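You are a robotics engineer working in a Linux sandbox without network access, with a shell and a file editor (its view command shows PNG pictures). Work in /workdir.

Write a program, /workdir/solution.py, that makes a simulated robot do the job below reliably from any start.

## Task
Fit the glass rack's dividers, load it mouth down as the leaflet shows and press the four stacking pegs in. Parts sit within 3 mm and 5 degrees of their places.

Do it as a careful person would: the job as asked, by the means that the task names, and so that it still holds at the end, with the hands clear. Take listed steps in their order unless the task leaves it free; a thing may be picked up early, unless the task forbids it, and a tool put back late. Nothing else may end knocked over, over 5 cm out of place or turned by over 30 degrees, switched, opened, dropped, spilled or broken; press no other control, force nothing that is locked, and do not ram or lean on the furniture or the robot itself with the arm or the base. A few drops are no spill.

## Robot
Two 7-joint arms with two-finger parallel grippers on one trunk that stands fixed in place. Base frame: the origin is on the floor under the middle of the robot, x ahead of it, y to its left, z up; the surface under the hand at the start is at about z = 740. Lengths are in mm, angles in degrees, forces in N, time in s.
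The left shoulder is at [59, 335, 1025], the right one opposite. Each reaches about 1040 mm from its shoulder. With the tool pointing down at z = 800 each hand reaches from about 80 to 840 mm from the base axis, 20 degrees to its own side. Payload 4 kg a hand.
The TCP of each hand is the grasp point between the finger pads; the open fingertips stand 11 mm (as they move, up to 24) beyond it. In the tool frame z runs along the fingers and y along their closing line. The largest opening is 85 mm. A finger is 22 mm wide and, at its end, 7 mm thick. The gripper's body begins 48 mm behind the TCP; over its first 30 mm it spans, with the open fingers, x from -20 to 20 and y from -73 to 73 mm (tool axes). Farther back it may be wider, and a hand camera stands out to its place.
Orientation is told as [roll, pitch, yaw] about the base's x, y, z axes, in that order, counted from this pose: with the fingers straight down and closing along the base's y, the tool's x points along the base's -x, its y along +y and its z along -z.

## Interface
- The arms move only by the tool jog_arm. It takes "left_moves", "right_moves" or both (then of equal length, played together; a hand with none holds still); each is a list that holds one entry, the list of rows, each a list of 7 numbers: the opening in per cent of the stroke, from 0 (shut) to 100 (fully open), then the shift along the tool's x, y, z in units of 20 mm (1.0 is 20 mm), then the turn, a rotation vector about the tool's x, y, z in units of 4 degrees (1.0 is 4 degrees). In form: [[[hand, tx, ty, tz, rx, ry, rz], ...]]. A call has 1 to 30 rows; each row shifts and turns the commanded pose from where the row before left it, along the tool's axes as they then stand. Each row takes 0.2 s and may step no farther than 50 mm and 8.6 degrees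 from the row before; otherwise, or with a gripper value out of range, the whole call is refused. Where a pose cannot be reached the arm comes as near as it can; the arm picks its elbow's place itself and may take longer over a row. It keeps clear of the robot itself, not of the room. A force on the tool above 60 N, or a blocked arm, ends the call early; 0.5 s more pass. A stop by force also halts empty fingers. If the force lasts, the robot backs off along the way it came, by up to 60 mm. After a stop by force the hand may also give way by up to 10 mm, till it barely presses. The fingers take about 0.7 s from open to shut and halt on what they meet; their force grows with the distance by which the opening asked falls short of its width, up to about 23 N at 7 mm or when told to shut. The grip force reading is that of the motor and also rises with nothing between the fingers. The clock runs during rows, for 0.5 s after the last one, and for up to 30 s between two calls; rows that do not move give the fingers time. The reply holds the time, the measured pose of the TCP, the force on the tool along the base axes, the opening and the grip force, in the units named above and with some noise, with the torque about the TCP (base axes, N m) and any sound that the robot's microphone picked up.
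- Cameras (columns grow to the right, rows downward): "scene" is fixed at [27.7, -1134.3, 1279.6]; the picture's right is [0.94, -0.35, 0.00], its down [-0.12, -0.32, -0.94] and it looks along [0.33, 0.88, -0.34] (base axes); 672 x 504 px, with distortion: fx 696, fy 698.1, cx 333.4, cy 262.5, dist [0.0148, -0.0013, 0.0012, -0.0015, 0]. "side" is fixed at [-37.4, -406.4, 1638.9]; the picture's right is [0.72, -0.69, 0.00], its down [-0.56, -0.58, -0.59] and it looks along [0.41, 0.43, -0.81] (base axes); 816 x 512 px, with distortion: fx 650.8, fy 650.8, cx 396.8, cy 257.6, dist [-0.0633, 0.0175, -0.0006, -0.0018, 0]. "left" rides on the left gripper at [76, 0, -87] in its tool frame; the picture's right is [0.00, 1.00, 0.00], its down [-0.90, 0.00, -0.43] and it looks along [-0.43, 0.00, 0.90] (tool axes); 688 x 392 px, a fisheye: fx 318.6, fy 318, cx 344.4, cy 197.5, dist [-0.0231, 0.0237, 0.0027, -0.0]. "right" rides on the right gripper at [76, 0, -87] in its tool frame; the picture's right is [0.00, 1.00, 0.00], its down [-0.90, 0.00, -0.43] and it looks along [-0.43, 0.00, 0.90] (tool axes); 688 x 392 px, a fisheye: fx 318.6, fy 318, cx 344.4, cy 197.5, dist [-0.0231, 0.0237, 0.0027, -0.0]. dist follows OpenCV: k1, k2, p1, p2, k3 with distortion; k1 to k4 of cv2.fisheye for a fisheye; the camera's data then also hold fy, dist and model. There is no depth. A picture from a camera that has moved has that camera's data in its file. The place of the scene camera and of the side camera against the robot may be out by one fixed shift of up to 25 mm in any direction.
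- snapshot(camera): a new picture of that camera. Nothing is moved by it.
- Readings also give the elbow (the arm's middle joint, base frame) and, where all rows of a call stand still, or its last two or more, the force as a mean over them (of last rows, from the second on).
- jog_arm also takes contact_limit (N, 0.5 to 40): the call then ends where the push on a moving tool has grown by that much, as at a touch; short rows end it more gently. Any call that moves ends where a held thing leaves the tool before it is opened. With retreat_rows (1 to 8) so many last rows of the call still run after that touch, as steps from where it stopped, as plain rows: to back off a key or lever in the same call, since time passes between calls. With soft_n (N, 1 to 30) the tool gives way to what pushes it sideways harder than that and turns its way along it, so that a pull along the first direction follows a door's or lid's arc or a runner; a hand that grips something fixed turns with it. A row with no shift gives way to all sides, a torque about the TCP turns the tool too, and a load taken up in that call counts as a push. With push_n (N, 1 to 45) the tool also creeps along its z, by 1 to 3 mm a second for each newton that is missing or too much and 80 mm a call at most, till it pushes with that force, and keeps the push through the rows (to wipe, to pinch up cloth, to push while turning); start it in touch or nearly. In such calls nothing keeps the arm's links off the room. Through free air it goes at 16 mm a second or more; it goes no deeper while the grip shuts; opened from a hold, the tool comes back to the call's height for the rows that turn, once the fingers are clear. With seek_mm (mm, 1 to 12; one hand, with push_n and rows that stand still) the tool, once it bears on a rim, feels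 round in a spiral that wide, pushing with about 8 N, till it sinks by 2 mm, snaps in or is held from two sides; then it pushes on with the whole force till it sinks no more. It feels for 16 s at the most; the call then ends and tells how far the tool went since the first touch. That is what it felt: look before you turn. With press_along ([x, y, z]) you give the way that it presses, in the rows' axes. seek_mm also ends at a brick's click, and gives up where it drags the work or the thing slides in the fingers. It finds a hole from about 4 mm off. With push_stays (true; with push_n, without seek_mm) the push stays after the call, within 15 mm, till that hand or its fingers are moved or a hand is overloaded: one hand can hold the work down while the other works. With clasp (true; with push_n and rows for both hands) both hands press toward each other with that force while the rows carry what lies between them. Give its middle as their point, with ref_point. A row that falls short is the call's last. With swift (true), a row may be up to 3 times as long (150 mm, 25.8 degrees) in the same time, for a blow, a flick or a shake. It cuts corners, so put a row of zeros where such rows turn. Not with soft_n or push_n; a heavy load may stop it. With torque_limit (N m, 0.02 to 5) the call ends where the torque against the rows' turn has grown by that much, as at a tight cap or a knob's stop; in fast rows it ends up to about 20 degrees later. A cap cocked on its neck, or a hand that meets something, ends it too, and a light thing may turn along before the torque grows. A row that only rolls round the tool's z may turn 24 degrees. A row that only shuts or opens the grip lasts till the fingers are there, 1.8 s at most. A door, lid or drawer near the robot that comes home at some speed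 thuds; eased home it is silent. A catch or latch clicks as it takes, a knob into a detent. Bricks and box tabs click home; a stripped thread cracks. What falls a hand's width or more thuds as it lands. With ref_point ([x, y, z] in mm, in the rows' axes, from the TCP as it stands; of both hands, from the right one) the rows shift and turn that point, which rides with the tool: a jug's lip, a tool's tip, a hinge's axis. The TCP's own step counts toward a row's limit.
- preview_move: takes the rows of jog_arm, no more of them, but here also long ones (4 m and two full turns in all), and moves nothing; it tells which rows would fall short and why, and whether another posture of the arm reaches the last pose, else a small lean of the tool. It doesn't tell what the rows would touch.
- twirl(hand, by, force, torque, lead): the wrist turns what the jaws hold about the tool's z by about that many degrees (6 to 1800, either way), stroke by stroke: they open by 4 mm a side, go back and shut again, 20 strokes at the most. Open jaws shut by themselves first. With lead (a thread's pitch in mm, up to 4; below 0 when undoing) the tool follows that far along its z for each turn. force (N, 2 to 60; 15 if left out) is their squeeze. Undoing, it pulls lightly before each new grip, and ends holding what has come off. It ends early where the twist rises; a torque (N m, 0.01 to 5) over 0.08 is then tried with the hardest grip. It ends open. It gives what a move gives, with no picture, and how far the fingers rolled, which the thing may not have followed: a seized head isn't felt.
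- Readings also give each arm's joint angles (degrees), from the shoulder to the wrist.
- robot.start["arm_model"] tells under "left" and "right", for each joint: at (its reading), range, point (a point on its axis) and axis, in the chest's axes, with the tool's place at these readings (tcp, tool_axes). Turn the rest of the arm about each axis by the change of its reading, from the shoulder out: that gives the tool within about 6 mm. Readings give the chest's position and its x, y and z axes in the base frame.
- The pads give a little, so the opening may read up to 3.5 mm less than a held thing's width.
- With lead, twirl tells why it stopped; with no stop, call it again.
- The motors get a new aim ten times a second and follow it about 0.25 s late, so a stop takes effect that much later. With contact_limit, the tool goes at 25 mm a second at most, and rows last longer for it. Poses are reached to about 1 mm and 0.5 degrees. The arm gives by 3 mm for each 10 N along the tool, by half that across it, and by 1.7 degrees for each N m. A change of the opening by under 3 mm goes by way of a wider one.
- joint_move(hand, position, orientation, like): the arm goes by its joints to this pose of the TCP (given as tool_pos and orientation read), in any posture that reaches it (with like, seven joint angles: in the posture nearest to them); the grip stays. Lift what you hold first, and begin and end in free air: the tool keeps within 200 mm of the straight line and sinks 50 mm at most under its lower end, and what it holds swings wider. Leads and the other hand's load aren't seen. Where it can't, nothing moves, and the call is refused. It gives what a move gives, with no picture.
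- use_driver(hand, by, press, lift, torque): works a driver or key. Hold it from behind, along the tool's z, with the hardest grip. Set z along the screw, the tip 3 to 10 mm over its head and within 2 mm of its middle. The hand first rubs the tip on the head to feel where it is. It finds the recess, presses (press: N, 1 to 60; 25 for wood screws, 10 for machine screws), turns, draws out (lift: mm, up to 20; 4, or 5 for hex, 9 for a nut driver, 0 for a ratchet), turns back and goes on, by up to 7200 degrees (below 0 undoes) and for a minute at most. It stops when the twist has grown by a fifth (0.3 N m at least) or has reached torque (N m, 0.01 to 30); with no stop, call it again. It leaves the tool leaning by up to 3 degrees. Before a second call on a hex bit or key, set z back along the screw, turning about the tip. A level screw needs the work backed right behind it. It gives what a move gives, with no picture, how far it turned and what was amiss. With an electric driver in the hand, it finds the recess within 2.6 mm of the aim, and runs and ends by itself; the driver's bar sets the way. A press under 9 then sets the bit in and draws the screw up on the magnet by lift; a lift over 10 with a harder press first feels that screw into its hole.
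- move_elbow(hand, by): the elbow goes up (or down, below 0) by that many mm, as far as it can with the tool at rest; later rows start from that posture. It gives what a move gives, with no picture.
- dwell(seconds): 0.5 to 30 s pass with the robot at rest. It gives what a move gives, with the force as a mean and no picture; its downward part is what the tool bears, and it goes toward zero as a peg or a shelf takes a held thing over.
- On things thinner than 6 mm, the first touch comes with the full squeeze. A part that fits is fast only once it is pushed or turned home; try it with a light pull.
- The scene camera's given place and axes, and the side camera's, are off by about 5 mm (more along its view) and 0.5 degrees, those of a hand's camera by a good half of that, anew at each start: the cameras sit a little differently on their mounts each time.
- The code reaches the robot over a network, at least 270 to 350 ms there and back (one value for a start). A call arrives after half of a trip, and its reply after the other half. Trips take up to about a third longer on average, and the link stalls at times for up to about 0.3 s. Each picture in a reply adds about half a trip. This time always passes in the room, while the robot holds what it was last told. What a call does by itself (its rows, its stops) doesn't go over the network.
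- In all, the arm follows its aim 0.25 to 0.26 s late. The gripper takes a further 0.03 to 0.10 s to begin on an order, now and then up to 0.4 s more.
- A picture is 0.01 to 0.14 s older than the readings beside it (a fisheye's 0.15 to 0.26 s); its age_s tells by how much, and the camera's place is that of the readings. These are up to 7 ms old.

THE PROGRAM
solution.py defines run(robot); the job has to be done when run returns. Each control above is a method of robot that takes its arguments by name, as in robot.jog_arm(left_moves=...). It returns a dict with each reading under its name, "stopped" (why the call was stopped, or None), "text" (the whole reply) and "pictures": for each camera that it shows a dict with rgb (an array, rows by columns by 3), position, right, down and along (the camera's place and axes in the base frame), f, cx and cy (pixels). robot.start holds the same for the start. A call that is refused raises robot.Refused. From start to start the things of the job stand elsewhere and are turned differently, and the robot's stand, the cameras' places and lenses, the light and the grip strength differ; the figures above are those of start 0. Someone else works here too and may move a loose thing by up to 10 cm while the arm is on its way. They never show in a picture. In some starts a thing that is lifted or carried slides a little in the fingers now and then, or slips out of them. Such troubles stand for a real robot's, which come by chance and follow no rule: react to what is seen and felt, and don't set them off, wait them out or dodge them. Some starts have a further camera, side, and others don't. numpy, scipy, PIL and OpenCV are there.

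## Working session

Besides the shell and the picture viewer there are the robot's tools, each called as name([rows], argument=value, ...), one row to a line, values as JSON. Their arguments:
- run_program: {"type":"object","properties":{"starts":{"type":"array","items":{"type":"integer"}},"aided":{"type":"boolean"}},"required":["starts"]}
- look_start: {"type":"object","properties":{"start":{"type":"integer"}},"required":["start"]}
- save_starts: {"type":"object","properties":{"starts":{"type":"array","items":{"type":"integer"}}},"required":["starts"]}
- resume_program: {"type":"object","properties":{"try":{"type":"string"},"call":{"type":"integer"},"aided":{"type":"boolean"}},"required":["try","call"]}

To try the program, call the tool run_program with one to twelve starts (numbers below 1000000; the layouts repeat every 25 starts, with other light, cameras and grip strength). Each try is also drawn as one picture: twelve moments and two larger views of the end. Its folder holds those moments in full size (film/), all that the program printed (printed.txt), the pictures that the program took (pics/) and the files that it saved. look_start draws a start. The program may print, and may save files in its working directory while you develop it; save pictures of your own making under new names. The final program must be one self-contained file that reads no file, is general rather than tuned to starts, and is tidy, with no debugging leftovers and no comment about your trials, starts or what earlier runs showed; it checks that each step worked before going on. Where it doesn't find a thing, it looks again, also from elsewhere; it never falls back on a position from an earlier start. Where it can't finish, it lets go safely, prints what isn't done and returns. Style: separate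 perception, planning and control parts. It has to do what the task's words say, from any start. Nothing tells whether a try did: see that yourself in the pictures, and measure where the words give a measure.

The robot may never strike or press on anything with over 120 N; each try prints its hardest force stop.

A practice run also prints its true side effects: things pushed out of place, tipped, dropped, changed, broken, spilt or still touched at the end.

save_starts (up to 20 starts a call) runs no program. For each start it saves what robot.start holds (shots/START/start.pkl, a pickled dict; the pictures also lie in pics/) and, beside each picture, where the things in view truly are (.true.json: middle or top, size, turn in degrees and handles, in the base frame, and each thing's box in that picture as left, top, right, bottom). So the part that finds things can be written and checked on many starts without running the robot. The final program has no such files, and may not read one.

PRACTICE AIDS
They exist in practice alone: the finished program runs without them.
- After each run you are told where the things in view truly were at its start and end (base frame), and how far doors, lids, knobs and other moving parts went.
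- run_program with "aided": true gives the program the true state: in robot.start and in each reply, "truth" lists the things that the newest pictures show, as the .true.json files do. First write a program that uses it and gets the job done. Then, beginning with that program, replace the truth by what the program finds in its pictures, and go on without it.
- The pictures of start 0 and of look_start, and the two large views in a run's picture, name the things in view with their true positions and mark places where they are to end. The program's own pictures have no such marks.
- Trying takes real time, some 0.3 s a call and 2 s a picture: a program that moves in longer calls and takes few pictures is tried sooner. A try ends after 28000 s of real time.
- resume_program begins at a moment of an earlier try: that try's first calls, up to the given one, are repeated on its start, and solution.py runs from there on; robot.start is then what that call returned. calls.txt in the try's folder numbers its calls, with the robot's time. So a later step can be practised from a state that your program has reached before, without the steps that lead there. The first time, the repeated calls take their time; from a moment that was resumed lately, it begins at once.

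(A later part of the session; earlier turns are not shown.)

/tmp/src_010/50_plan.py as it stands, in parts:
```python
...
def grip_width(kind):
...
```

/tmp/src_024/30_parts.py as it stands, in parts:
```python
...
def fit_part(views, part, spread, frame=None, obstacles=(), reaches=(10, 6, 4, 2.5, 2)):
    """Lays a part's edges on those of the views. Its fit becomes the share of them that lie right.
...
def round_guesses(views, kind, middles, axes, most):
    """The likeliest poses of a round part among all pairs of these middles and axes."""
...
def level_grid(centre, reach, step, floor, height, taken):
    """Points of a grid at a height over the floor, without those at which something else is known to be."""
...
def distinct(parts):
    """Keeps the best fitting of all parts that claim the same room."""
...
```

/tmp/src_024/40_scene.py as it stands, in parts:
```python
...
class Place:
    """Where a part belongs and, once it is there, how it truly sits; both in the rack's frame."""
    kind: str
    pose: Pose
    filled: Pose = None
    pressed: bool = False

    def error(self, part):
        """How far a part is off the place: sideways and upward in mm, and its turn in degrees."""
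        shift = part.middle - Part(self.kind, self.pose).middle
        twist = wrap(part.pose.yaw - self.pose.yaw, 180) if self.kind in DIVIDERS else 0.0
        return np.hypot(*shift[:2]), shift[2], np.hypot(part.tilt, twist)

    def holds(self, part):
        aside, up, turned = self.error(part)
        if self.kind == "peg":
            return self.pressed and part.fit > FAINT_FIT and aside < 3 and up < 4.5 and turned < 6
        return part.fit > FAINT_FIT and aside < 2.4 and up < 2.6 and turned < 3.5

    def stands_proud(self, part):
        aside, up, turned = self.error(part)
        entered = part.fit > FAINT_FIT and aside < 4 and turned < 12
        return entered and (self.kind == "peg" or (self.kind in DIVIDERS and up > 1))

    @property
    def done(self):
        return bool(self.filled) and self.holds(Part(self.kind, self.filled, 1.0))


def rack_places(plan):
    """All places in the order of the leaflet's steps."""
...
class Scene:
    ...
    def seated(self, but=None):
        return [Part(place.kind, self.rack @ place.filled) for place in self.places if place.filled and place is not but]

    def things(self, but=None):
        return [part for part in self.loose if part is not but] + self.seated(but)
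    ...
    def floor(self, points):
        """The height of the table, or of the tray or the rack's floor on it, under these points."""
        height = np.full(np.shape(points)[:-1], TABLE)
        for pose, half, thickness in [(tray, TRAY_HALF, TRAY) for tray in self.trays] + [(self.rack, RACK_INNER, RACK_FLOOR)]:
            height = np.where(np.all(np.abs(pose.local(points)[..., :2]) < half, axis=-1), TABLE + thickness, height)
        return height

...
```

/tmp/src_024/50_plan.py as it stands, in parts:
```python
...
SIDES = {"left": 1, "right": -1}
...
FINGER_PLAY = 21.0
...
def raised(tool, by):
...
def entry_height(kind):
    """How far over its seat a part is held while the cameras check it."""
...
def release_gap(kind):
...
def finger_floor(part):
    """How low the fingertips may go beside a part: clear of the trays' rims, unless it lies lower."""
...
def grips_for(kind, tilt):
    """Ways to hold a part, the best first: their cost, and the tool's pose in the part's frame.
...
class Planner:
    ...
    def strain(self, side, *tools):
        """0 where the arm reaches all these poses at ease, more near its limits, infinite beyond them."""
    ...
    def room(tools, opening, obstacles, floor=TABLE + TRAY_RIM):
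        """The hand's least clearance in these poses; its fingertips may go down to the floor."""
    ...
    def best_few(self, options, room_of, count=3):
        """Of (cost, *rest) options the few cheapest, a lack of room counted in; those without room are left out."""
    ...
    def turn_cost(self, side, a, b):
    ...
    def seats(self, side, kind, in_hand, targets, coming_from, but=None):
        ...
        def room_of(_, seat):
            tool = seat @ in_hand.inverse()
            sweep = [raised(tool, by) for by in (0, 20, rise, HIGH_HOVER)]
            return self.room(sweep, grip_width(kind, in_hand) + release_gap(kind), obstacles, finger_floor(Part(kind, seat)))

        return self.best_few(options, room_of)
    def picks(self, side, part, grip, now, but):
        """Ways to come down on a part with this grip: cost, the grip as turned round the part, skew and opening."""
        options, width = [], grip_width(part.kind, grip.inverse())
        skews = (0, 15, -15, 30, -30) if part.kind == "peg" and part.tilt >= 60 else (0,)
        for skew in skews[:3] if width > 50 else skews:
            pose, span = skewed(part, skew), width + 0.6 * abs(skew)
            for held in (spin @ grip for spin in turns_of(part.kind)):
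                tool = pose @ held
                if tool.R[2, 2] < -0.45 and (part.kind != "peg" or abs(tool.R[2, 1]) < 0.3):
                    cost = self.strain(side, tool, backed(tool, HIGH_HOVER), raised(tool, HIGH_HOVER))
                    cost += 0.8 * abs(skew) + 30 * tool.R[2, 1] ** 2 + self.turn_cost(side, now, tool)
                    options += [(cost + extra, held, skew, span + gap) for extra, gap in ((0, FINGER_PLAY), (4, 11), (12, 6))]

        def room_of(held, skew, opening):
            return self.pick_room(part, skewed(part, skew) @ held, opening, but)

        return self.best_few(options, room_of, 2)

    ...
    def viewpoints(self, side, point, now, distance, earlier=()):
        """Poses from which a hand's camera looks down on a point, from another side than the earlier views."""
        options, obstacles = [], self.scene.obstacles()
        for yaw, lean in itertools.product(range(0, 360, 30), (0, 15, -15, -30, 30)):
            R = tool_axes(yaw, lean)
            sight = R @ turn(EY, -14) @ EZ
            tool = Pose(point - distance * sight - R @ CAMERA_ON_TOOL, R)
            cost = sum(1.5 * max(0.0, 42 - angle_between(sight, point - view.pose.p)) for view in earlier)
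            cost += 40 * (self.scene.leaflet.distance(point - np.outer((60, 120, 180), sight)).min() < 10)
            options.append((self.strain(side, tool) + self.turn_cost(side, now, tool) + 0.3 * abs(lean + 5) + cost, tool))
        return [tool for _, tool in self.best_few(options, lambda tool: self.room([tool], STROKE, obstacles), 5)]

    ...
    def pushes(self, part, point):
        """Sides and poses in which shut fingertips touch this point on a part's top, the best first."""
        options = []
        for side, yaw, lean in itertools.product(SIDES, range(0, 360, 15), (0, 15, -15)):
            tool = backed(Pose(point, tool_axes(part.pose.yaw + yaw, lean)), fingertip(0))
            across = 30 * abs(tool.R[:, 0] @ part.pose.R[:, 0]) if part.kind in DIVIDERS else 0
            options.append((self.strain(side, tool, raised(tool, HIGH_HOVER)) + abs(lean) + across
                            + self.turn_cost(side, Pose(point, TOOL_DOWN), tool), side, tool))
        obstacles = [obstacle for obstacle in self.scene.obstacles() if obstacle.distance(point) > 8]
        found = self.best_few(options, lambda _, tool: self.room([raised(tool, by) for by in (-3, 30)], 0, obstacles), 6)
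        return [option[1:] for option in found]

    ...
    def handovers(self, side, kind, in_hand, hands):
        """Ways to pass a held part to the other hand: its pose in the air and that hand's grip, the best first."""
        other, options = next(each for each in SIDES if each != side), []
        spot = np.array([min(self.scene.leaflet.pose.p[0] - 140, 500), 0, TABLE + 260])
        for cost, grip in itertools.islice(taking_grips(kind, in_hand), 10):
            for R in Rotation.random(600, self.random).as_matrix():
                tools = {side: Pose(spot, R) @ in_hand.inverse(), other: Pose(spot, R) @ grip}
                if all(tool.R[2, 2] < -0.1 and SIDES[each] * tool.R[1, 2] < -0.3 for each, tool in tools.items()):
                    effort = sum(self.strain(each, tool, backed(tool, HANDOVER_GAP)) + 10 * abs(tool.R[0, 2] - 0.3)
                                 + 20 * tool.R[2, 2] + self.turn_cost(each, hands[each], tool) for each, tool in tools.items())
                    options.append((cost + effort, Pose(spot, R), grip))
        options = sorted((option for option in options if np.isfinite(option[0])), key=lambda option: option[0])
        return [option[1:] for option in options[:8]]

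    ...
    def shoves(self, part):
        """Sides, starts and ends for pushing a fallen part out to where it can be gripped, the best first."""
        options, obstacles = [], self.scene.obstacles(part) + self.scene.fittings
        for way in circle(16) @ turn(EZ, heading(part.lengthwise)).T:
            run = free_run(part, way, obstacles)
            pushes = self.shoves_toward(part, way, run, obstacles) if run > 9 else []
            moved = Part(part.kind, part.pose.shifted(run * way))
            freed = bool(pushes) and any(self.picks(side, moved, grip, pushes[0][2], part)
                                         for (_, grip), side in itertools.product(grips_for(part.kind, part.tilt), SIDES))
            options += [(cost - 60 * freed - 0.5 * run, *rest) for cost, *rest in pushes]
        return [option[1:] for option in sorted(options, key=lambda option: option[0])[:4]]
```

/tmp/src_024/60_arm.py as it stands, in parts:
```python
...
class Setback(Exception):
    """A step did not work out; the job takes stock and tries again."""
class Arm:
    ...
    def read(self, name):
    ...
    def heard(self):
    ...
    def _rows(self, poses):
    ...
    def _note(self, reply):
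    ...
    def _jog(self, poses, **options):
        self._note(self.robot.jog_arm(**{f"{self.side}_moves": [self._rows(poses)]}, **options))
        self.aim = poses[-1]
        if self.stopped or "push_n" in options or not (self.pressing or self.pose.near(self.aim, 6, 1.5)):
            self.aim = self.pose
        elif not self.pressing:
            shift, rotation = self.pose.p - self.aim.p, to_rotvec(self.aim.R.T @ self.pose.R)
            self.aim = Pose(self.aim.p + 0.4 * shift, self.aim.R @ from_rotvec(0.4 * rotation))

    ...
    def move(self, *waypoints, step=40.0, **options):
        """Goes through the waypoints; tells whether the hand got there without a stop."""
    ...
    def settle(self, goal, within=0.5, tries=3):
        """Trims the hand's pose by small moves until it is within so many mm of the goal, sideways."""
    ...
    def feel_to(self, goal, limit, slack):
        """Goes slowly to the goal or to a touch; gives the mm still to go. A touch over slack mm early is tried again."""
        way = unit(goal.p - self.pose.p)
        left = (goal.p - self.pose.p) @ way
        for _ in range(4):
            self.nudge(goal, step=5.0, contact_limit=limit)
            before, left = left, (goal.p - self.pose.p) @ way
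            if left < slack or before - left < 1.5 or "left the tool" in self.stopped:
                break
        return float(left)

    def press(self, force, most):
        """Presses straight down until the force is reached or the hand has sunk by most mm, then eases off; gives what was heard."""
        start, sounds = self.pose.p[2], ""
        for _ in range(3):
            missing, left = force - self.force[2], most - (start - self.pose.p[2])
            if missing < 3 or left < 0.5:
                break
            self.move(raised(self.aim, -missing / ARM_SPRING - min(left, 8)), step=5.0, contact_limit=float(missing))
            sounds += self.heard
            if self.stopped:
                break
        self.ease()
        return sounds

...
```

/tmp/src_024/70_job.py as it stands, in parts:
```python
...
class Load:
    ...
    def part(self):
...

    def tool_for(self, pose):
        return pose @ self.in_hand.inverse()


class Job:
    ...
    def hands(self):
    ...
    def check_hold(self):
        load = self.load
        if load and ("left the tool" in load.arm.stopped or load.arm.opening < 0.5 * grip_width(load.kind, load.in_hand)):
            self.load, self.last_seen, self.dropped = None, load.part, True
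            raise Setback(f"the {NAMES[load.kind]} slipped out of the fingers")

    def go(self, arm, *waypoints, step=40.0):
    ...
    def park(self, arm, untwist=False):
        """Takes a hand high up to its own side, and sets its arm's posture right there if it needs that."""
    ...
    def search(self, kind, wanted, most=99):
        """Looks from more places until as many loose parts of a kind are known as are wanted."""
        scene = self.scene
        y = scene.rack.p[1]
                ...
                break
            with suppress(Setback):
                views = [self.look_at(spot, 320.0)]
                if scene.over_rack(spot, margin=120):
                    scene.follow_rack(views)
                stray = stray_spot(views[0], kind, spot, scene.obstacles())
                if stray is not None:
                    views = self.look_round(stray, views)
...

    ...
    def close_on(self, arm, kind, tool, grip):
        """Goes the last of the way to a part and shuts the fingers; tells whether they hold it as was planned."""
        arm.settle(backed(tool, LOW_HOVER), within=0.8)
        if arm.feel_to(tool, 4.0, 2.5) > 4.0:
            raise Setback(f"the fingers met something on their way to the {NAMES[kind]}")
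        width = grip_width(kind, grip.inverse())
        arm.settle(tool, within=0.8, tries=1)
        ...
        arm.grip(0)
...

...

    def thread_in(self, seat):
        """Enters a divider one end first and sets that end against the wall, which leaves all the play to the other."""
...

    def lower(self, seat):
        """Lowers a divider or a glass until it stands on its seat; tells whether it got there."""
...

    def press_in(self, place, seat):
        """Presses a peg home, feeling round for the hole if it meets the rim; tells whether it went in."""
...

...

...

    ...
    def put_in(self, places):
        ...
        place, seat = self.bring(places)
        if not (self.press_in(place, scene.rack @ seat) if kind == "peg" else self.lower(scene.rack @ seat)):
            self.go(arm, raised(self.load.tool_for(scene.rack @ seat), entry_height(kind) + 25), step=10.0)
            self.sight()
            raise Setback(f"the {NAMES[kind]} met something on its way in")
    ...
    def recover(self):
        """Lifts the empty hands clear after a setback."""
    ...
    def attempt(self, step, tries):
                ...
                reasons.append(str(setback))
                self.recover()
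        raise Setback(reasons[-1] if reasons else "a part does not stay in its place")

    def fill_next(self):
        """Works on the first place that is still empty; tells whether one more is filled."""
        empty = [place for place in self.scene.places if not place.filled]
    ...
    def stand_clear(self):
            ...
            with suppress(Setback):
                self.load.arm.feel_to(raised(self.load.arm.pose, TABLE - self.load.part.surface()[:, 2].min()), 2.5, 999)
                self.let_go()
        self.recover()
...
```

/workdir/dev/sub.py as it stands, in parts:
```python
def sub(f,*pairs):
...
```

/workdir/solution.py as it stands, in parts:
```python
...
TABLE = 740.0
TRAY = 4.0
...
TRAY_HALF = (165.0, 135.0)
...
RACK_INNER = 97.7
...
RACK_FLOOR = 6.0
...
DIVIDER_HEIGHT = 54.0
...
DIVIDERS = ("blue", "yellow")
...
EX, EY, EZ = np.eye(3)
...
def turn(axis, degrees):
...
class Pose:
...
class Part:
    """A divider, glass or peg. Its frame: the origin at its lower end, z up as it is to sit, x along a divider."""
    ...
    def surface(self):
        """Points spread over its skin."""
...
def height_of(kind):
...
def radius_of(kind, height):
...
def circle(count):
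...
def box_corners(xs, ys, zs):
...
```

```bash
cd /workdir && cat src/30_parts.py; awk 'length>120{print FILENAME":"FNR": "length}' src/*.py
```

```text
# ---- Dividers, glasses and pegs

def round_edges(kind, bases, axes, eye, count):
    """The edges of a round part in many poses, as seen from the eye.

    Gives points, tangents, the way out, whether each lies on the outline and whether it can be seen.
    """
    outline = np.array(OUTLINE[kind])
    axes = np.broadcast_to(axes, bases.shape)[:, None]
    to_eye = eye - bases[:, None]
    eye_h = np.sum(to_eye * axes, axis=2, keepdims=True)
    eye_r = np.maximum(np.linalg.norm(to_eye - eye_h * axes, axis=2, keepdims=True), 1e-6)
    front = (to_eye - eye_h * axes) / eye_r
    side = np.cross(axes, front)
    faces = [(0.0, -1.0)] + [unit([dh, -dr]) for dh, dr in np.diff(outline, axis=0)] + [(0.0, 1.0)]
    pieces = []

    def add(h, r, cos, sin, tangent, out, on_outline, seen):
        shape = np.broadcast_shapes(np.shape(h), cos.shape, eye_h.shape)[:2]
        share = (PIN - h) / np.maximum(eye_h - h, 1e-6)
        crossing = np.hypot(r * cos + share * (eye_r - r * cos), r * sin * (1 - share))
        behind_head = (kind == "peg") & (h < PIN) & (eye_h > PIN) & (crossing < outline[:, 1].max() + 0.7)
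        vectors = bases[:, None] + h * axes + r * (cos * front + sin * side), tangent, out
        pieces.append([np.broadcast_to(v, (*shape, 3)) for v in vectors]
                      + [np.broadcast_to(flag, (*shape, 1))[..., 0] for flag in (on_outline, seen & ~behind_head)])

    for k, (h, r) in enumerate(outline):
        if r < outline[:, 1].max() and k + 1 < len(outline) and outline[k + 1, 0] == h:
            continue
        cos, sin = circle(max(12, round(count * r / 25))).T[:2, None, :, None]
        below, above = (n[0] * (eye_r * cos - r) + n[1] * (eye_h - h) > 0 for n in faces[k:k + 2])
        normal = np.add(faces[k], faces[k + 1])
        add(h, r, cos, sin, cos * side - sin * front, normal[0] * (cos * front + sin * side) + normal[1] * axes,
            below ^ above, below | above if k == len(outline) - 1 and kind in GLASSES else below ^ above)
    for (h0, r0), (h1, r1) in zip(outline, outline[1:]):
        if h1 - h0 > 8:
            slope = (r1 - r0) / (h1 - h0)
            h = np.linspace(h0 + 2, h1 - 2, max(3, round(count * (h1 - h0) / 160)))[None, :, None]
            graze = (r0 + slope * (eye_h - h0)) / eye_r
            cos = np.clip(graze, -1, 1)
            for sin in (np.sqrt(1 - cos * cos), -np.sqrt(1 - cos * cos)):
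                out = cos * front + sin * side
                add(h, r0 + slope * (h - h0), cos, sin, axes + slope * out, out, True, np.abs(graze) < 0.97)
    return [np.concatenate(column, axis=1) for column in zip(*pieces)]


def divider_edges(kind, pose, eye):
    """Like round_edges, for one divider. The corners on its slotted side are chamfered."""
    half = np.array([DIVIDER_HALF, DIVIDER_THICK / 2, DIVIDER_HEIGHT / 2])
    eye = pose.local(eye) - half * EZ
    runs = (np.linspace(-88, 88, 36), np.array([-0.4, 0.0, 0.4] * 3), np.linspace(-22, 22, 12))
    rows = []
    for along, run in enumerate(runs):
        for signs in itertools.product((-1, 1), repeat=2):
            normals = np.delete(np.eye(3), along, axis=0) * np.array(signs)[:, None]
            out = normals.sum(axis=0)
            first, second = normals @ (eye - out * half) > 0
            shown = first != second and (along != 1 or out[2] > 0)
            corner = out * half
            if along == 1 and (out[2] > 0) == (kind == "blue"):
                corner -= DIVIDER_CHAMFER * normals[int(out @ (eye - corner) > 0) ^ int(first)]
            rows += [(corner + s * np.eye(3)[along] + half * EZ, np.eye(3)[along], out, shown) for s in run]
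    points, tangents, out, shown = (np.array(column) for column in zip(*rows))
    return pose.apply(points), tangents @ pose.R.T, out @ pose.R.T, shown, shown


def part_edges(part, eye):
    if part.kind in DIVIDERS:
        return divider_edges(part.kind, part.pose, eye)
    return [a[0] for a in round_edges(part.kind, part.pose.p[None], part.axis, eye, 90 if part.kind == "peg" else 56)]


def part_matches(view, part, reach, obstacles):
    """A part's edge points found in a view: points, pixels, normals; and how many were sought."""
    points, tangents, out, on_outline, seen = part_edges(part, view.pose.p)
    sought = seen & (on_outline | (part.kind == "clear"))
    sought[sought] = view.sees(points[sought], obstacles)
    points = points[sought]
    pixels, normals = view.normals(points, tangents[sought], out[sought])
    if part.kind == "clear":
        offset, found = view.edge_offsets(view.grey, pixels, normals, reach, 0, 2.0)
        doubled = np.column_stack([normals[:, 0] ** 2 - normals[:, 1] ** 2, 2 * normals[:, 0] * normals[:, 1]])
        found &= np.sum(view.sample(view.grain, pixels + offset[:, None] * normals) * doubled, axis=1) > 0.15
    else:
        sure, amount = view.tint(part.kind)
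        image, least = (sure, 0.15) if reach > 3 else (amount, 6.0)
        offset, found = view.edge_offsets(image, pixels, normals, reach, -1, least)
        found &= view.sample(sure, pixels + (offset[:, None] - 1.5) * normals) > 0.3
    return points[found], (pixels + offset[:, None] * normals)[found], normals[found], len(points)


def fit_part(views, part, spread, frame=None, obstacles=(), reaches=(10, 6, 4, 2.5, 2)):
    """Lays a part's edges on those of the views. Its fit becomes the share of them that lie right.

    spread tells how far it may shift (mm) and turn (degrees) from its pose, along and about the frame's axes.
    """
    frame = frame or Pose(part.middle, np.eye(3))
    obstacles = [obstacle for obstacle in obstacles if obstacle.distance(part.middle) < 160]
    stiffness = np.diag(0.6 / np.square(np.maximum(spread, 1e-3)))
    inside, state = frame.inverse() @ part.pose, np.zeros(6)

    def placed():
        return frame @ Pose(state[:3], from_rotvec(state[3:])) @ inside

    for reach in reaches:
        pose = placed()
        matches = [part_matches(view, Part(part.kind, pose), reach, obstacles) for view in views]
        if sum(len(m[0]) for m in matches) < 8:
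            return Part(part.kind, pose)
        for _ in range(4):
            moved, errors, slopes = placed() @ pose.inverse(), [], []
            for view, (points, pixels, normals, _) in zip(views, matches):
                points = moved.apply(points)
                probes = view.project(points + np.vstack([np.zeros(3), 0.1 * frame.R.T])[:, None])
                across = np.sum((probes - pixels) * normals, axis=2)
                pull = (across[1:] - across[0]).T / 0.1
                errors.append(across[0])
                slopes.append(np.hstack([pull, np.radians(np.cross(frame.local(points) - state[:3], pull))]))
            errors, slopes = np.concatenate(errors), np.vstack(slopes)
            weighted = slopes.T / (1 + (errors / (reach / 3.5)) ** 2) / 3
            state = state - np.linalg.solve(weighted @ slopes + stiffness, weighted @ errors + stiffness @ state)
    part = Part(part.kind, placed(), np.sum(np.abs(errors) < 1.0) / max(sum(m[3] for m in matches), 40))
    if part.kind == "clear":
        part.fit *= np.clip((veil_share(views, part, obstacles) - 0.3) / 0.3, 0, 1)
    return part


def veil_share(views, part, obstacles):
    """How much of a clear glass's body shows its tint; faint edges alone are found on a bare table too."""
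    points = part.middle + 0.7 * (part.surface() - part.middle)
    tints = [view.sample(view.tint("clear")[0], view.project(points))[view.sees(points, obstacles)] for view in views]
    return sum(map(np.sum, tints)) / max(sum(map(len, tints)), 10)


def colour_share(views, kind, points):
    """For each row of points, the share of those in view that show the kind's colour (or a glint)."""
    shown = seen = 0
    for view in views:
        pixels = view.project(points)
        clear = view.sample(view.clear, pixels) > 0.99
        glint = view.sample(view.rgb, pixels).min(axis=-1) > 235 if kind == "brass" else 0
        shown = shown + np.sum(np.maximum(view.sample(view.tint(kind)[0], pixels), 0.5 * glint) * clear, axis=-1)
        seen = seen + clear.sum(axis=-1)
    return shown / np.maximum(seen, points.shape[-2] / 2)


def core_points(kind, bases, axes):
    return bases[:, None] + np.linspace(0.35, 0.85, 4)[:, None] * height_of(kind) * axes[:, None]


def grain_along(view, points, tangents):
    """How well the view's edges run along the tangents at these points, from -1 to 1."""
    pixels = view.project(points)
    u, v = np.moveaxis(unit(view.project(points + tangents) - pixels), -1, 0)
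    grain = view.sample(cv2.GaussianBlur(view.grain, (0, 0), 1.6), pixels)
    return grain[..., 0] * (v * v - u * u) - grain[..., 1] * 2 * u * v


def outline_scores(views, kind, bases, axes):
    """How well the edges of the views run along those of a round part, for each of many poses."""
    total, count = np.zeros(len(bases)), np.zeros(len(bases))
    for view in views:
        rows = np.flatnonzero(view.sees(bases + axes * height_of(kind) / 2))
        for chunk in np.array_split(rows, 1 + len(rows) // 4000) if len(rows) else ():
            points, tangents, _, _, seen = round_edges(kind, bases[chunk], axes[chunk], view.pose.p, 18)
            total[chunk] += np.sum(seen * grain_along(view, points, tangents), axis=1)
            count[chunk] += seen.sum(axis=1)
    return total / (count + 25)


def round_guesses(views, kind, middles, axes, most):
    """The likeliest poses of a round part among all pairs of these middles and axes."""
    middles = middles[colour_share(views, kind, middles[:, None]) > 0.45]
    middles, axes = np.repeat(middles, len(axes), axis=0), np.tile(axes, (len(middles), 1))
    bases = middles - axes * height_of(kind) / 2
    if not len(bases):
        return []
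    scores = outline_scores(views, kind, bases, axes)
    scores += 0.5 * (colour_share(views, kind, core_points(kind, bases, axes)) - 0.7)
    guesses = []
    while len(guesses) < most and scores.max() > 0.1:
        best = scores.argmax()
        guesses.append(Pose(bases[best], axes_around(axes[best])))
        scores[(np.linalg.norm(middles - middles[best], axis=1) < 15) & (axes @ axes[best] > 0)] = 0
    return guesses


def divider_guesses(views, kind, floor):
    """Poses of dividers on edge that would explain the long patches of their colour."""
    guesses = []
    for view in views:
        mask = cv2.morphologyEx((view.tint(kind)[0] * view.clear > 0.5).astype(np.uint8), cv2.MORPH_CLOSE,
                                np.ones((5, 5), np.uint8))
        for contour in cv2.findContours(mask, cv2.RETR_EXTERNAL, cv2.CHAIN_APPROX_NONE)[0]:
            if len(contour) < 100:
                continue
            spots = view.on_level(contour[:, 0], TABLE + TRAY + DIVIDER_HEIGHT)
            spots = view.on_level(contour[:, 0], floor(spots.mean(axis=0)) + DIVIDER_HEIGHT)
            along = np.linalg.svd(spots - spots.mean(axis=0), full_matrices=False)[2][0]
            across = np.cross(EZ, along)
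            across *= np.sign(across @ (spots.mean(axis=0) - view.pose.p))
            a, b = np.percentile(spots @ along, (0.5, 99.5))
            if 0.6 < (b - a) / (2 * DIVIDER_HALF) < 1.4:
                far = np.percentile(spots @ across, 80) - DIVIDER_THICK / 2
                for middle in {a + DIVIDER_HALF, b - DIVIDER_HALF}:
                    foot = middle * along + far * across
                    guesses.append(level_pose(*foot[:2], floor(foot), heading(along)))
    return guesses


def level_grid(centre, reach, step, floor, height, taken):
    """Points of a grid at a height over the floor, without those at which something else is known to be."""
    points = box_corners(*(np.arange(c - r, c + r + 0.1, step) for c, r in zip(centre, np.broadcast_to(reach, 2))), (0,))
    points[:, 2] = floor(points) + height
    for obstacle in taken:
        points = points[obstacle.distance(points) > 5]
    return points


def distinct(parts):
    """Keeps the best fitting of all parts that claim the same room."""
    kept = []
    for part in sorted(parts, key=lambda p: -p.fit):
        if all(np.linalg.norm(part.middle - other.middle) > (14 if "peg" in (part.kind, other.kind) else 35)
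               for other in kept):
            kept.append(part)
    return kept


def find_standing(views, kind, centre, reach, floor, taken):
    """The parts of a kind that stand within reach of the centre; floor gives the height under any point."""
    if kind in DIVIDERS:
        guesses, spread = divider_guesses(views, kind, floor), (20, 20, 0.7, 1, 0.3, 5)
    else:
        middles = level_grid(centre, reach, 3.0 if kind == "peg" else 4.0, floor, height_of(kind) / 2, taken)
        guesses, spread = round_guesses(views, kind, middles, EZ[None], 8), (10, 10, 0.5, 0, 0, 0)
    reaches = (5, 3, 2, 2) if kind == "clear" else (8, 5, 4, 2.5, 2)
    return distinct(fit_part(views, Part(kind, pose), spread, Pose(pose.p, pose.R), reaches=reaches) for pose in guesses)


def find_lying(views, kind, centre, reach, floor, taken):
    """The round parts of a kind that lie on their side."""
    middles = level_grid(centre, reach, 3.0 if kind == "peg" else 5.0, floor, radius_of(kind, height_of(kind) / 2), taken)
    guesses = round_guesses(views, kind, middles, circle(24), 6)
    return distinct(fit_part(views, Part(kind, pose), (10, 10, 1, 3, 3, 10), reaches=(8, 5, 4, 2.5, 2)) for pose in guesses)


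def stray_colour(view, kind, obstacles):
    """An image that is up to 1 where a kind's colour shows that nothing known explains, and down to -1 where none does."""
    stray = 2 * view.tint(kind)[0] - 1
    for obstacle in obstacles:
        if isinstance(obstacle, Part):
            behind = view.cover([obstacle.surface()], grow=3) > 0
            stray[behind] = 0 if HUES[obstacle.kind] == HUES[kind] else np.maximum(stray[behind], -0.3)
        elif isinstance(obstacle, Leaflet):
            page = box_corners(np.linspace(-PAGE_HALF, PAGE_HALF, 9), np.linspace(0, PAGE_TOP, 7), (0,))
            stray[view.cover([obstacle.page.apply(page)]) > 0] = 0
    return stray * view.clear


def stray_spot(view, kind, centre, obstacles):
    """Where the biggest unexplained patch of a kind's colour near the centre is; None if there is none."""
    width = 3.0 if kind == "peg" else 10.0 if kind == "clear" else 6.0
    stray = cv2.GaussianBlur(stray_colour(view, kind, obstacles), (0, 0), width)
    _, _, stats, middles = cv2.connectedComponentsWithStats((stray > 0.3).astype(np.uint8))
    spots = view.on_level(middles, TABLE + 30)
    areas = stats[:, cv2.CC_STAT_AREA] * (np.linalg.norm(spots - centre, axis=1) < 260)
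    areas[0] = 0
    return spots[areas.argmax()] if areas.max() > 2 * width ** 2 else None


def skin(kind):
    """Points over a part, from its middle, and for each its normal times its share of the whole skin."""
    if kind in DIVIDERS:
        points = box_corners(np.linspace(-88, 88, 12), (0,), (-20, 0, 20))
        return points, np.tile(EY / len(points), (len(points), 1))
    height = height_of(kind)
    rings = [(circle(7) * radius_of(kind, h) + h * EZ, circle(7) * 2 * radius_of(kind, h) * height / 42)
             for h in (np.arange(6) + 0.5) * height / 6]
    rings += [(circle(4) * 0.65 * radius_of(kind, h) + h * EZ, np.tile(EZ * radius_of(kind, h) ** 2 / 4, (4, 1)))
              for h in (0, height)]
    points, normals = (np.vstack(column) for column in zip(*rings))
    return points - height / 2 * EZ, normals / np.linalg.norm(normals, axis=1).sum()


def tumbled_guesses(views, kind, centre, obstacles):
    """Poses, however turned, in which a part would cover most of the stray colour round the centre, and little else."""
    random, (points, normals) = np.random.default_rng(0), skin(kind)
    strays = [cv2.GaussianBlur(stray_colour(view, kind, obstacles), (0, 0), 2.0) for view in views]

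    def scores(middles, turns):
        spots, faces = (np.einsum("nij,kj->nki", turns.as_matrix(), rows) for rows in (points, normals))
        spots += middles[:, None]
        covered = sum(view.sample(stray, view.project(spots))
                      * np.abs(np.einsum("nki,ni->nk", faces, unit(view.pose.p - middles)))
                      for view, stray in zip(views, strays))
        return covered.sum(axis=1) - 0.05 * np.maximum(TABLE - spots[..., 2].min(axis=1), 0)

    step = 4.0 if kind == "peg" else 8.0
    middles = box_corners(*(c + np.arange(-12, 13) * step for c in centre[:2]), TABLE + np.arange(4.0, 130, step))
    depth = sum(view.sample(cv2.GaussianBlur(stray, (0, 0), step), view.project(middles))
                for view, stray in zip(views, strays))
    middles = np.repeat(middles[np.argsort(-depth)[:300]], 60, axis=0)
    turns = Rotation.random(len(middles), random)
    best, tries = np.argsort(-scores(middles, turns))[:24], 40
    for spread in np.geomspace(12, 1, 12):
        shifts, swings = spread * random.normal(size=(2, len(best) * tries, 3))
        shifts[::tries] = swings[::tries] = 0
        middles = middles[best.repeat(tries)] + shifts * step / 8
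        turns = turns[best.repeat(tries)] * Rotation.from_rotvec(swings * [2, 1, 1], degrees=True)
        merit = scores(middles, turns).reshape(-1, tries)
        best = (merit.argmax(axis=1) + tries * np.arange(len(best)))[np.argsort(-merit.max(axis=1))]
    return [Pose(middles[i] - R[:, 2] * height_of(kind) / 2, R) for i, R in zip(best[:8], turns[best[:8]].as_matrix())]


def find_tumbled(views, kind, centre, obstacles):
    """The part near the centre that has come to rest in whatever pose. The views must be from different sides."""
    def fitted(part):
        return fit_part(views, part, (8, 8, 8, 8, 8, 8), None, obstacles, (8, 5, 4, 2.5, 2, 2))

    def holes_filled(part):
        holes = part.pose.apply(box_corners(DIVIDER_HOLES, (0,), (DIVIDER_HOLE_ROW[kind],)))
        return colour_share(views, kind, holes) - 0.12 * part.axis[2]

    guesses = [Part(kind, pose) for pose in tumbled_guesses(views, kind, centre, obstacles)]
    part = max((fitted(part) for guess in guesses for part in (guess, guess.upended())), key=lambda p: p.fit)
    return fitted(min(part, part.upended(), key=holes_filled)) if kind in DIVIDERS else part


def in_sight(views, part, obstacles):
    """Whether most of a part's outline would show in one of the views."""
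    obstacles = [obstacle for obstacle in obstacles if obstacle.distance(part.middle) < 160]
    for view in views:
        points, _, _, on_outline, seen = part_edges(part, view.pose.p)
        points = points[on_outline & seen]
        if np.linalg.norm(part.middle - view.pose.p) < 480 and view.sees(points, obstacles).mean() > 0.6:
            return True
    return False


def refit(views, part, floor, obstacles):
    """Fits a part at rest anew, near the pose that it was known to have; what is on the floor stays on it."""
    gap = part.surface()[:, 2].min() - floor(part.middle)
    frame = Pose(part.middle, part.pose.R if part.kind in DIVIDERS and part.tilt < 5 else np.eye(3))
    if abs(gap) > 2.5 or 8 < part.tilt < 80:
        spread = (2, 2, 0.5 * len(views), 1.5, 1.5, 2)
    else:
        gap -= DIVIDER_THICK / 2 * abs(part.pose.R[2, 1]) if part.kind in DIVIDERS else 0
        part = Part(part.kind, part.pose.shifted(-gap * EZ))
        spread = (4, 4, 0.4, *((2, 2, 4) if part.tilt >= 5 else (0.7, 0.2, 2) if part.kind in DIVIDERS else (0, 0, 0)))
    fits = [fit_part(views, part, spread, frame, obstacles, (4, 2.5, 2))]
    if fits[0].fit < SURE_FIT:
        fits.append(fit_part(views, part, spread, frame, obstacles, (10, 7, 4, 2.5, 2)))
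    return max(fits, key=lambda p: p.fit)


def fit_held(views, kind, tool, in_hand, obstacles):
    """Finds how a part sits in the fingers; it can have slid along them and swung about their closing line."""
    pads = Pose(tool.apply([0, 0, 10]), tool.R)
    roll = 8 if kind in DIVIDERS and grip_width(kind, in_hand) > DIVIDER_THICK else 0.4
    best = None
    for x, z, swing in ((0, 0, 0), (0, 7, 0), (6, 3, 0), (-6, 3, 0), (0, 3, 9), (0, 3, -9), (0, 14, 0),
                        (12, 3, 0), (-12, 3, 0), (0, 3, 18), (0, 3, -18)):
        guess = pads @ Pose(np.array([x, 0, z]), turn(EY, swing)) @ pads.inverse() @ tool @ in_hand
        reaches = (4, 3, 2.5, 2) if best is None else (10, 7, 4, 2.5, 2)
        part = fit_part(views, Part(kind, guess), (3, 0.3, 3, roll, 3, 0.4), pads, obstacles, reaches)
        if best is None or part.fit > 1.25 * best.fit + 0.02:
            best = part
        if best.fit > SURE_FIT:
            break
    return Part(kind, tool.inverse() @ best.pose, best.fit)
src/30_parts.py:215: 121
src/30_parts.py:240: 121
src/30_parts.py:245: 122
src/30_parts.py:247: 124
src/30_parts.py:251: 123
src/40_scene.py:59: 121
src/40_scene.py:74: 126
src/50_plan.py:262: 125
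src/50_plan.py:277: 126
src/50_plan.py:369: 122
src/50_plan.py:396: 121
src/50_plan.py:439: 127
src/50_plan.py:473: 122
src/60_arm.py:133: 122
src/60_arm.py:144: 133
src/70_job.py:45: 122
src/70_job.py:411: 121
src/70_job.py:589: 121
```

```bash
cd /workdir && cat > /tmp/e.py <<'E'
exec(open('dev/sub.py').read())
sub('30_parts.py',
('''    points = box_corners(*(np.arange(c - r, c + r + 0.1, step) for c, r in zip(centre, np.broadcast_to(reach, 2))), (0,))
''','''    xs, ys = (np.arange(c - r, c + r + 0.1, step) for c, r in zip(centre, np.broadcast_to(reach, 2)))
    points = box_corners(xs, ys, (0,))
'''),
('''    return distinct(fit_part(views, Part(kind, pose), spread, Pose(pose.p, pose.R), reaches=reaches) for pose in guesses)
''','''    return distinct(fit_part(views, Part(kind, pose), spread, pose, reaches=reaches) for pose in guesses)
'''),
('''    middles = level_grid(centre, reach, 3.0 if kind == "peg" else 5.0, floor, radius_of(kind, height_of(kind) / 2), taken)
    guesses = round_guesses(views, kind, middles, circle(24), 6)
    return distinct(fit_part(views, Part(kind, pose), (10, 10, 1, 3, 3, 10), reaches=(8, 5, 4, 2.5, 2)) for pose in guesses)
''','''    height = radius_of(kind, height_of(kind) / 2)
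    middles = level_grid(centre, reach, 3.0 if kind == "peg" else 5.0, floor, height, taken)
    return distinct(fit_part(views, Part(kind, pose), (10, 10, 1, 3, 3, 10), reaches=(8, 5, 4, 2.5, 2))
                    for pose in round_guesses(views, kind, middles, circle(24), 6))
'''),
('''"""An image that is up to 1 where a kind's colour shows that nothing known explains, and down to -1 where none does."""''',
'''"""An image that is up to 1 where a kind's colour shows and nothing known explains it, and down to -1 elsewhere."""'''))
sub('40_scene.py',
('''        return [Part(place.kind, self.rack @ place.filled) for place in self.places if place.filled and place is not but]
''','''        return [Part(place.kind, self.rack @ place.filled)
                for place in self.places if place.filled and place is not but]
'''),
('''        for pose, half, thickness in [(tray, TRAY_HALF, TRAY) for tray in self.trays] + [(self.rack, RACK_INNER, RACK_FLOOR)]:
''','''        floors = [(tray, TRAY_HALF, TRAY) for tray in self.trays] + [(self.rack, RACK_INNER, RACK_FLOOR)]
        for pose, half, thickness in floors:
'''))
sub('50_plan.py',
('''            return self.room(sweep, grip_width(kind, in_hand) + release_gap(kind), obstacles, finger_floor(Part(kind, seat)))
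''','''            opening = grip_width(kind, in_hand) + release_gap(kind)
            return self.room(sweep, opening, obstacles, finger_floor(Part(kind, seat)))
'''),
('''                    options += [(cost + extra, held, skew, span + gap) for extra, gap in ((0, FINGER_PLAY), (4, 11), (12, 6))]
''','''                    options += [(cost + extra, held, skew, span + gap)
                                for extra, gap in ((0, FINGER_PLAY), (4, 11), (12, 6))]
'''),
('''            options.append((self.strain(side, tool) + self.turn_cost(side, now, tool) + 0.3 * abs(lean + 5) + cost, tool))
''','''            cost += self.strain(side, tool) + self.turn_cost(side, now, tool) + 0.3 * abs(lean + 5)
            options.append((cost, tool))
'''),
('''        found = self.best_few(options, lambda _, tool: self.room([raised(tool, by) for by in (-3, 30)], 0, obstacles), 6)
''','''        found = self.best_few(options, lambda _, tool: self.room([raised(tool, -3), raised(tool, 30)], 0, obstacles), 6)
'''),
('''                                 + 20 * tool.R[2, 2] + self.turn_cost(each, hands[each], tool) for each, tool in tools.items())
''','''                                 + 20 * tool.R[2, 2] + self.turn_cost(each, hands[each], tool)
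                                 for each, tool in tools.items())
'''),
('''            freed = bool(pushes) and any(self.picks(side, moved, grip, pushes[0][2], part)
                                         for (_, grip), side in itertools.product(grips_for(part.kind, part.tilt), SIDES))
''','''            freed = bool(pushes) and any(self.picks(side, moved, grip, pushes[0][2], part)
                                         for _, grip in grips_for(part.kind, part.tilt) for side in SIDES)
'''))
sub('60_arm.py',
('''        """Goes slowly to the goal or to a touch; gives the mm still to go. A touch over slack mm early is tried again."""
''','''        """Goes slowly to the goal or to a touch, and on again if over slack mm remain; gives the mm that remain."""
'''),
('''        """Presses straight down until the force is reached or the hand has sunk by most mm, then eases off; gives what was heard."""
''','''        """Presses straight down up to the force or by most mm, then eases off; gives what was heard."""
'''),
('''        self._note(self.robot.jog_arm(**{f"{self.side}_moves": [self._rows(poses)]}, **options))
''','''        try:
            self._note(self.robot.jog_arm(**{f"{self.side}_moves": [self._rows(poses)]}, **options))
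        except self.robot.Refused as refusal:
            raise Setback(f"a move of the {self.side} hand was refused") from refusal
'''))
s=open('src/70_job.py').read(); a=s.index('    def thread_in'); b=s.index('    def press_in')
new='''    def lower_divider(self, seat):
        """Lowers a divider into its guides; tells whether it went so deep that it can be let go.

        It enters one end first and that end is set against the wall, which leaves all the play to the other.
        """
        load, arm = self.load, self.load.arm
        first = -1 if seat.R[0, 0] > 0 else 1
        steps = [Pose(np.array([first * shift, 0, DIVIDER_HEIGHT - depth]), turn(EY, first * tilt))
                 for depth, shift, tilt in ((-12, -3, 3.5), (0, -3, 3.5), (0, 3, 3.5), (10, 3, 1.5), (18, 0, 0))]
        above, *entering = (load.tool_for(seat @ step) for step in steps)
        self.go(arm, above)
        arm.settle(above, within=0.7, tries=2)
        arm.move(*entering, step=4.0, contact_limit=10.0)
        self.check_hold()
        for height, slack in ((9, 3.0), (-4, 6.5)):
            proud = height + arm.feel_to(raised(load.tool_for(seat), height), 10.0, slack)
            self.check_hold()
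            if proud > 20:
                return False
        return True

    def lower_glass(self, seat):
        """Lowers a glass until it stands in the middle of its cell; tells whether it got to the floor."""
        load, arm = self.load, self.load.arm
        tool = load.tool_for(seat)
        self.go(arm, raised(tool, DIVIDER_HEIGHT + 7))
        arm.settle(raised(tool, DIVIDER_HEIGHT + 7), within=1.0)
        self.check_hold()
        left = arm.feel_to(raised(tool, 9), 4.0, 3.0)
        self.check_hold()
        if left > 3:
            return False
        for _ in range(5):
            arm.settle(raised(tool, 6), within=0.7)
            left = arm.feel_to(raised(tool, -4), 3.0, 6.5)
            self.check_hold()
            if left > 9 or np.linalg.norm((load.part.pose.p - seat.p)[:2]) < 1.3:
                break
        return left < 9

'''
open('src/70_job.py','w').write(s[:a]+new+s[b:])
sub('70_job.py',
('''        load = self.load
        if load and ("left the tool" in load.arm.stopped or load.arm.opening < 0.5 * grip_width(load.kind, load.in_hand)):
''','''        load = self.load
        if load and load.lost:
'''),
('''    def tool_for(self, pose):
''','''    @property
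    def lost(self):
        return "left the tool" in self.arm.stopped or self.arm.opening < 0.5 * grip_width(self.kind, self.in_hand)

    def tool_for(self, pose):
'''),
('''        if not (self.press_in(place, scene.rack @ seat) if kind == "peg" else self.lower(scene.rack @ seat)):
            self.go(arm, raised(self.load.tool_for(scene.rack @ seat), entry_height(kind) + 25), step=10.0)
''','''        seat = scene.rack @ seat
        if kind == "peg":
            entered = self.press_in(place, seat)
        else:
            entered = self.lower_divider(seat) if kind in DIVIDERS else self.lower_glass(seat)
        if not entered:
            self.go(arm, raised(self.load.tool_for(seat), entry_height(kind) + 25), step=10.0)
'''),
('''                self.load.arm.feel_to(raised(self.load.arm.pose, TABLE - self.load.part.surface()[:, 2].min()), 2.5, 999)
''','''                height = self.load.part.surface()[:, 2].min() - TABLE
                self.load.arm.feel_to(raised(self.load.arm.pose, -height), 2.5, np.inf)
'''),
('''        self.recover()
        for arm in self.arms.values():
            with suppress(Setback):
                self.park(arm)
''','''        with suppress(Setback):
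            self.recover()
        for arm in self.arms.values():
            with suppress(Setback):
                self.park(arm)
'''),
('''        """Goes the last of the way to a part and shuts the fingers; tells whether they hold it as was planned."""
''','''        """Goes the last of the way to a part and shuts the fingers; tells whether they hold it as was planned.

        Across a fallen divider they shut right on the floor; if it rears up between them, it is left standing.
        """
'''))
E
python3 /tmp/e.py; dev/build.sh; awk 'length>120{print FILENAME":"FNR": "length}' src/*.py; cat > dev/unused.py <<'E'
import ast,re,collections
s=open('/workdir/solution.py').read(); t=ast.parse(s)
uses=collections.Counter([n.id for n in ast.walk(t) if isinstance(n,ast.Name) and isinstance(n.ctx,ast.Load)]+[n.attr for n in ast.walk(t) if isinstance(n,ast.Attribute) and isinstance(n.ctx,ast.Load)])
for n in ast.walk(t):
    if isinstance(n,(ast.FunctionDef,ast.ClassDef)) and not uses[n.name] and not n.name.startswith('__'): print('unused def',n.name)
    if isinstance(n,ast.Attribute) and isinstance(n.ctx,ast.Store) and not uses[n.attr]: print('unused attr',n.attr)
    if isinstance(n,ast.FunctionDef):
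        loads={m.id for m in ast.walk(n) if isinstance(m,ast.Name) and isinstance(m.ctx,ast.Load)}
        for a in n.args.args:
            if a.arg not in loads and a.arg not in('self','_'): print('unused arg',n.name,a.arg)
        for m in ast.walk(n):
            if isinstance(m,ast.Name) and isinstance(m.ctx,ast.Store) and m.id not in loads and m.id!='_': print('unused local',n.name,m.id)
for n in t.body:
    if isinstance(n,ast.Assign):
        for m in ast.walk(n.targets[0]):
            if isinstance(m,ast.Name) and not uses[m.id]: print('unused const',m.id)
    if isinstance(n,(ast.Import,ast.ImportFrom)):
        for a in n.names:
            if not uses[(a.asname or a.name)]: print('unused import',a.name)
import builtins
defs={n.id for n in ast.walk(t) if isinstance(n,ast.Name) and isinstance(n.ctx,ast.Store)}|{n.name for n in ast.walk(t) if isinstance(n,(ast.FunctionDef,ast.ClassDef))}|{a.arg for a in ast.walk(t) if isinstance(a,ast.arg)}|{(a.asname or a.name) for a in ast.walk(t) if isinstance(a,ast.alias)}|{n.name for n in ast.walk(t) if isinstance(n,ast.ExceptHandler)}
print('undefined',{n.id for n in ast.walk(t) if isinstance(n,ast.Name)}-defs-set(dir(builtins)))
E
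python3 dev/unused.py; dev/build.sh debug
```

```text
undefined set()
```

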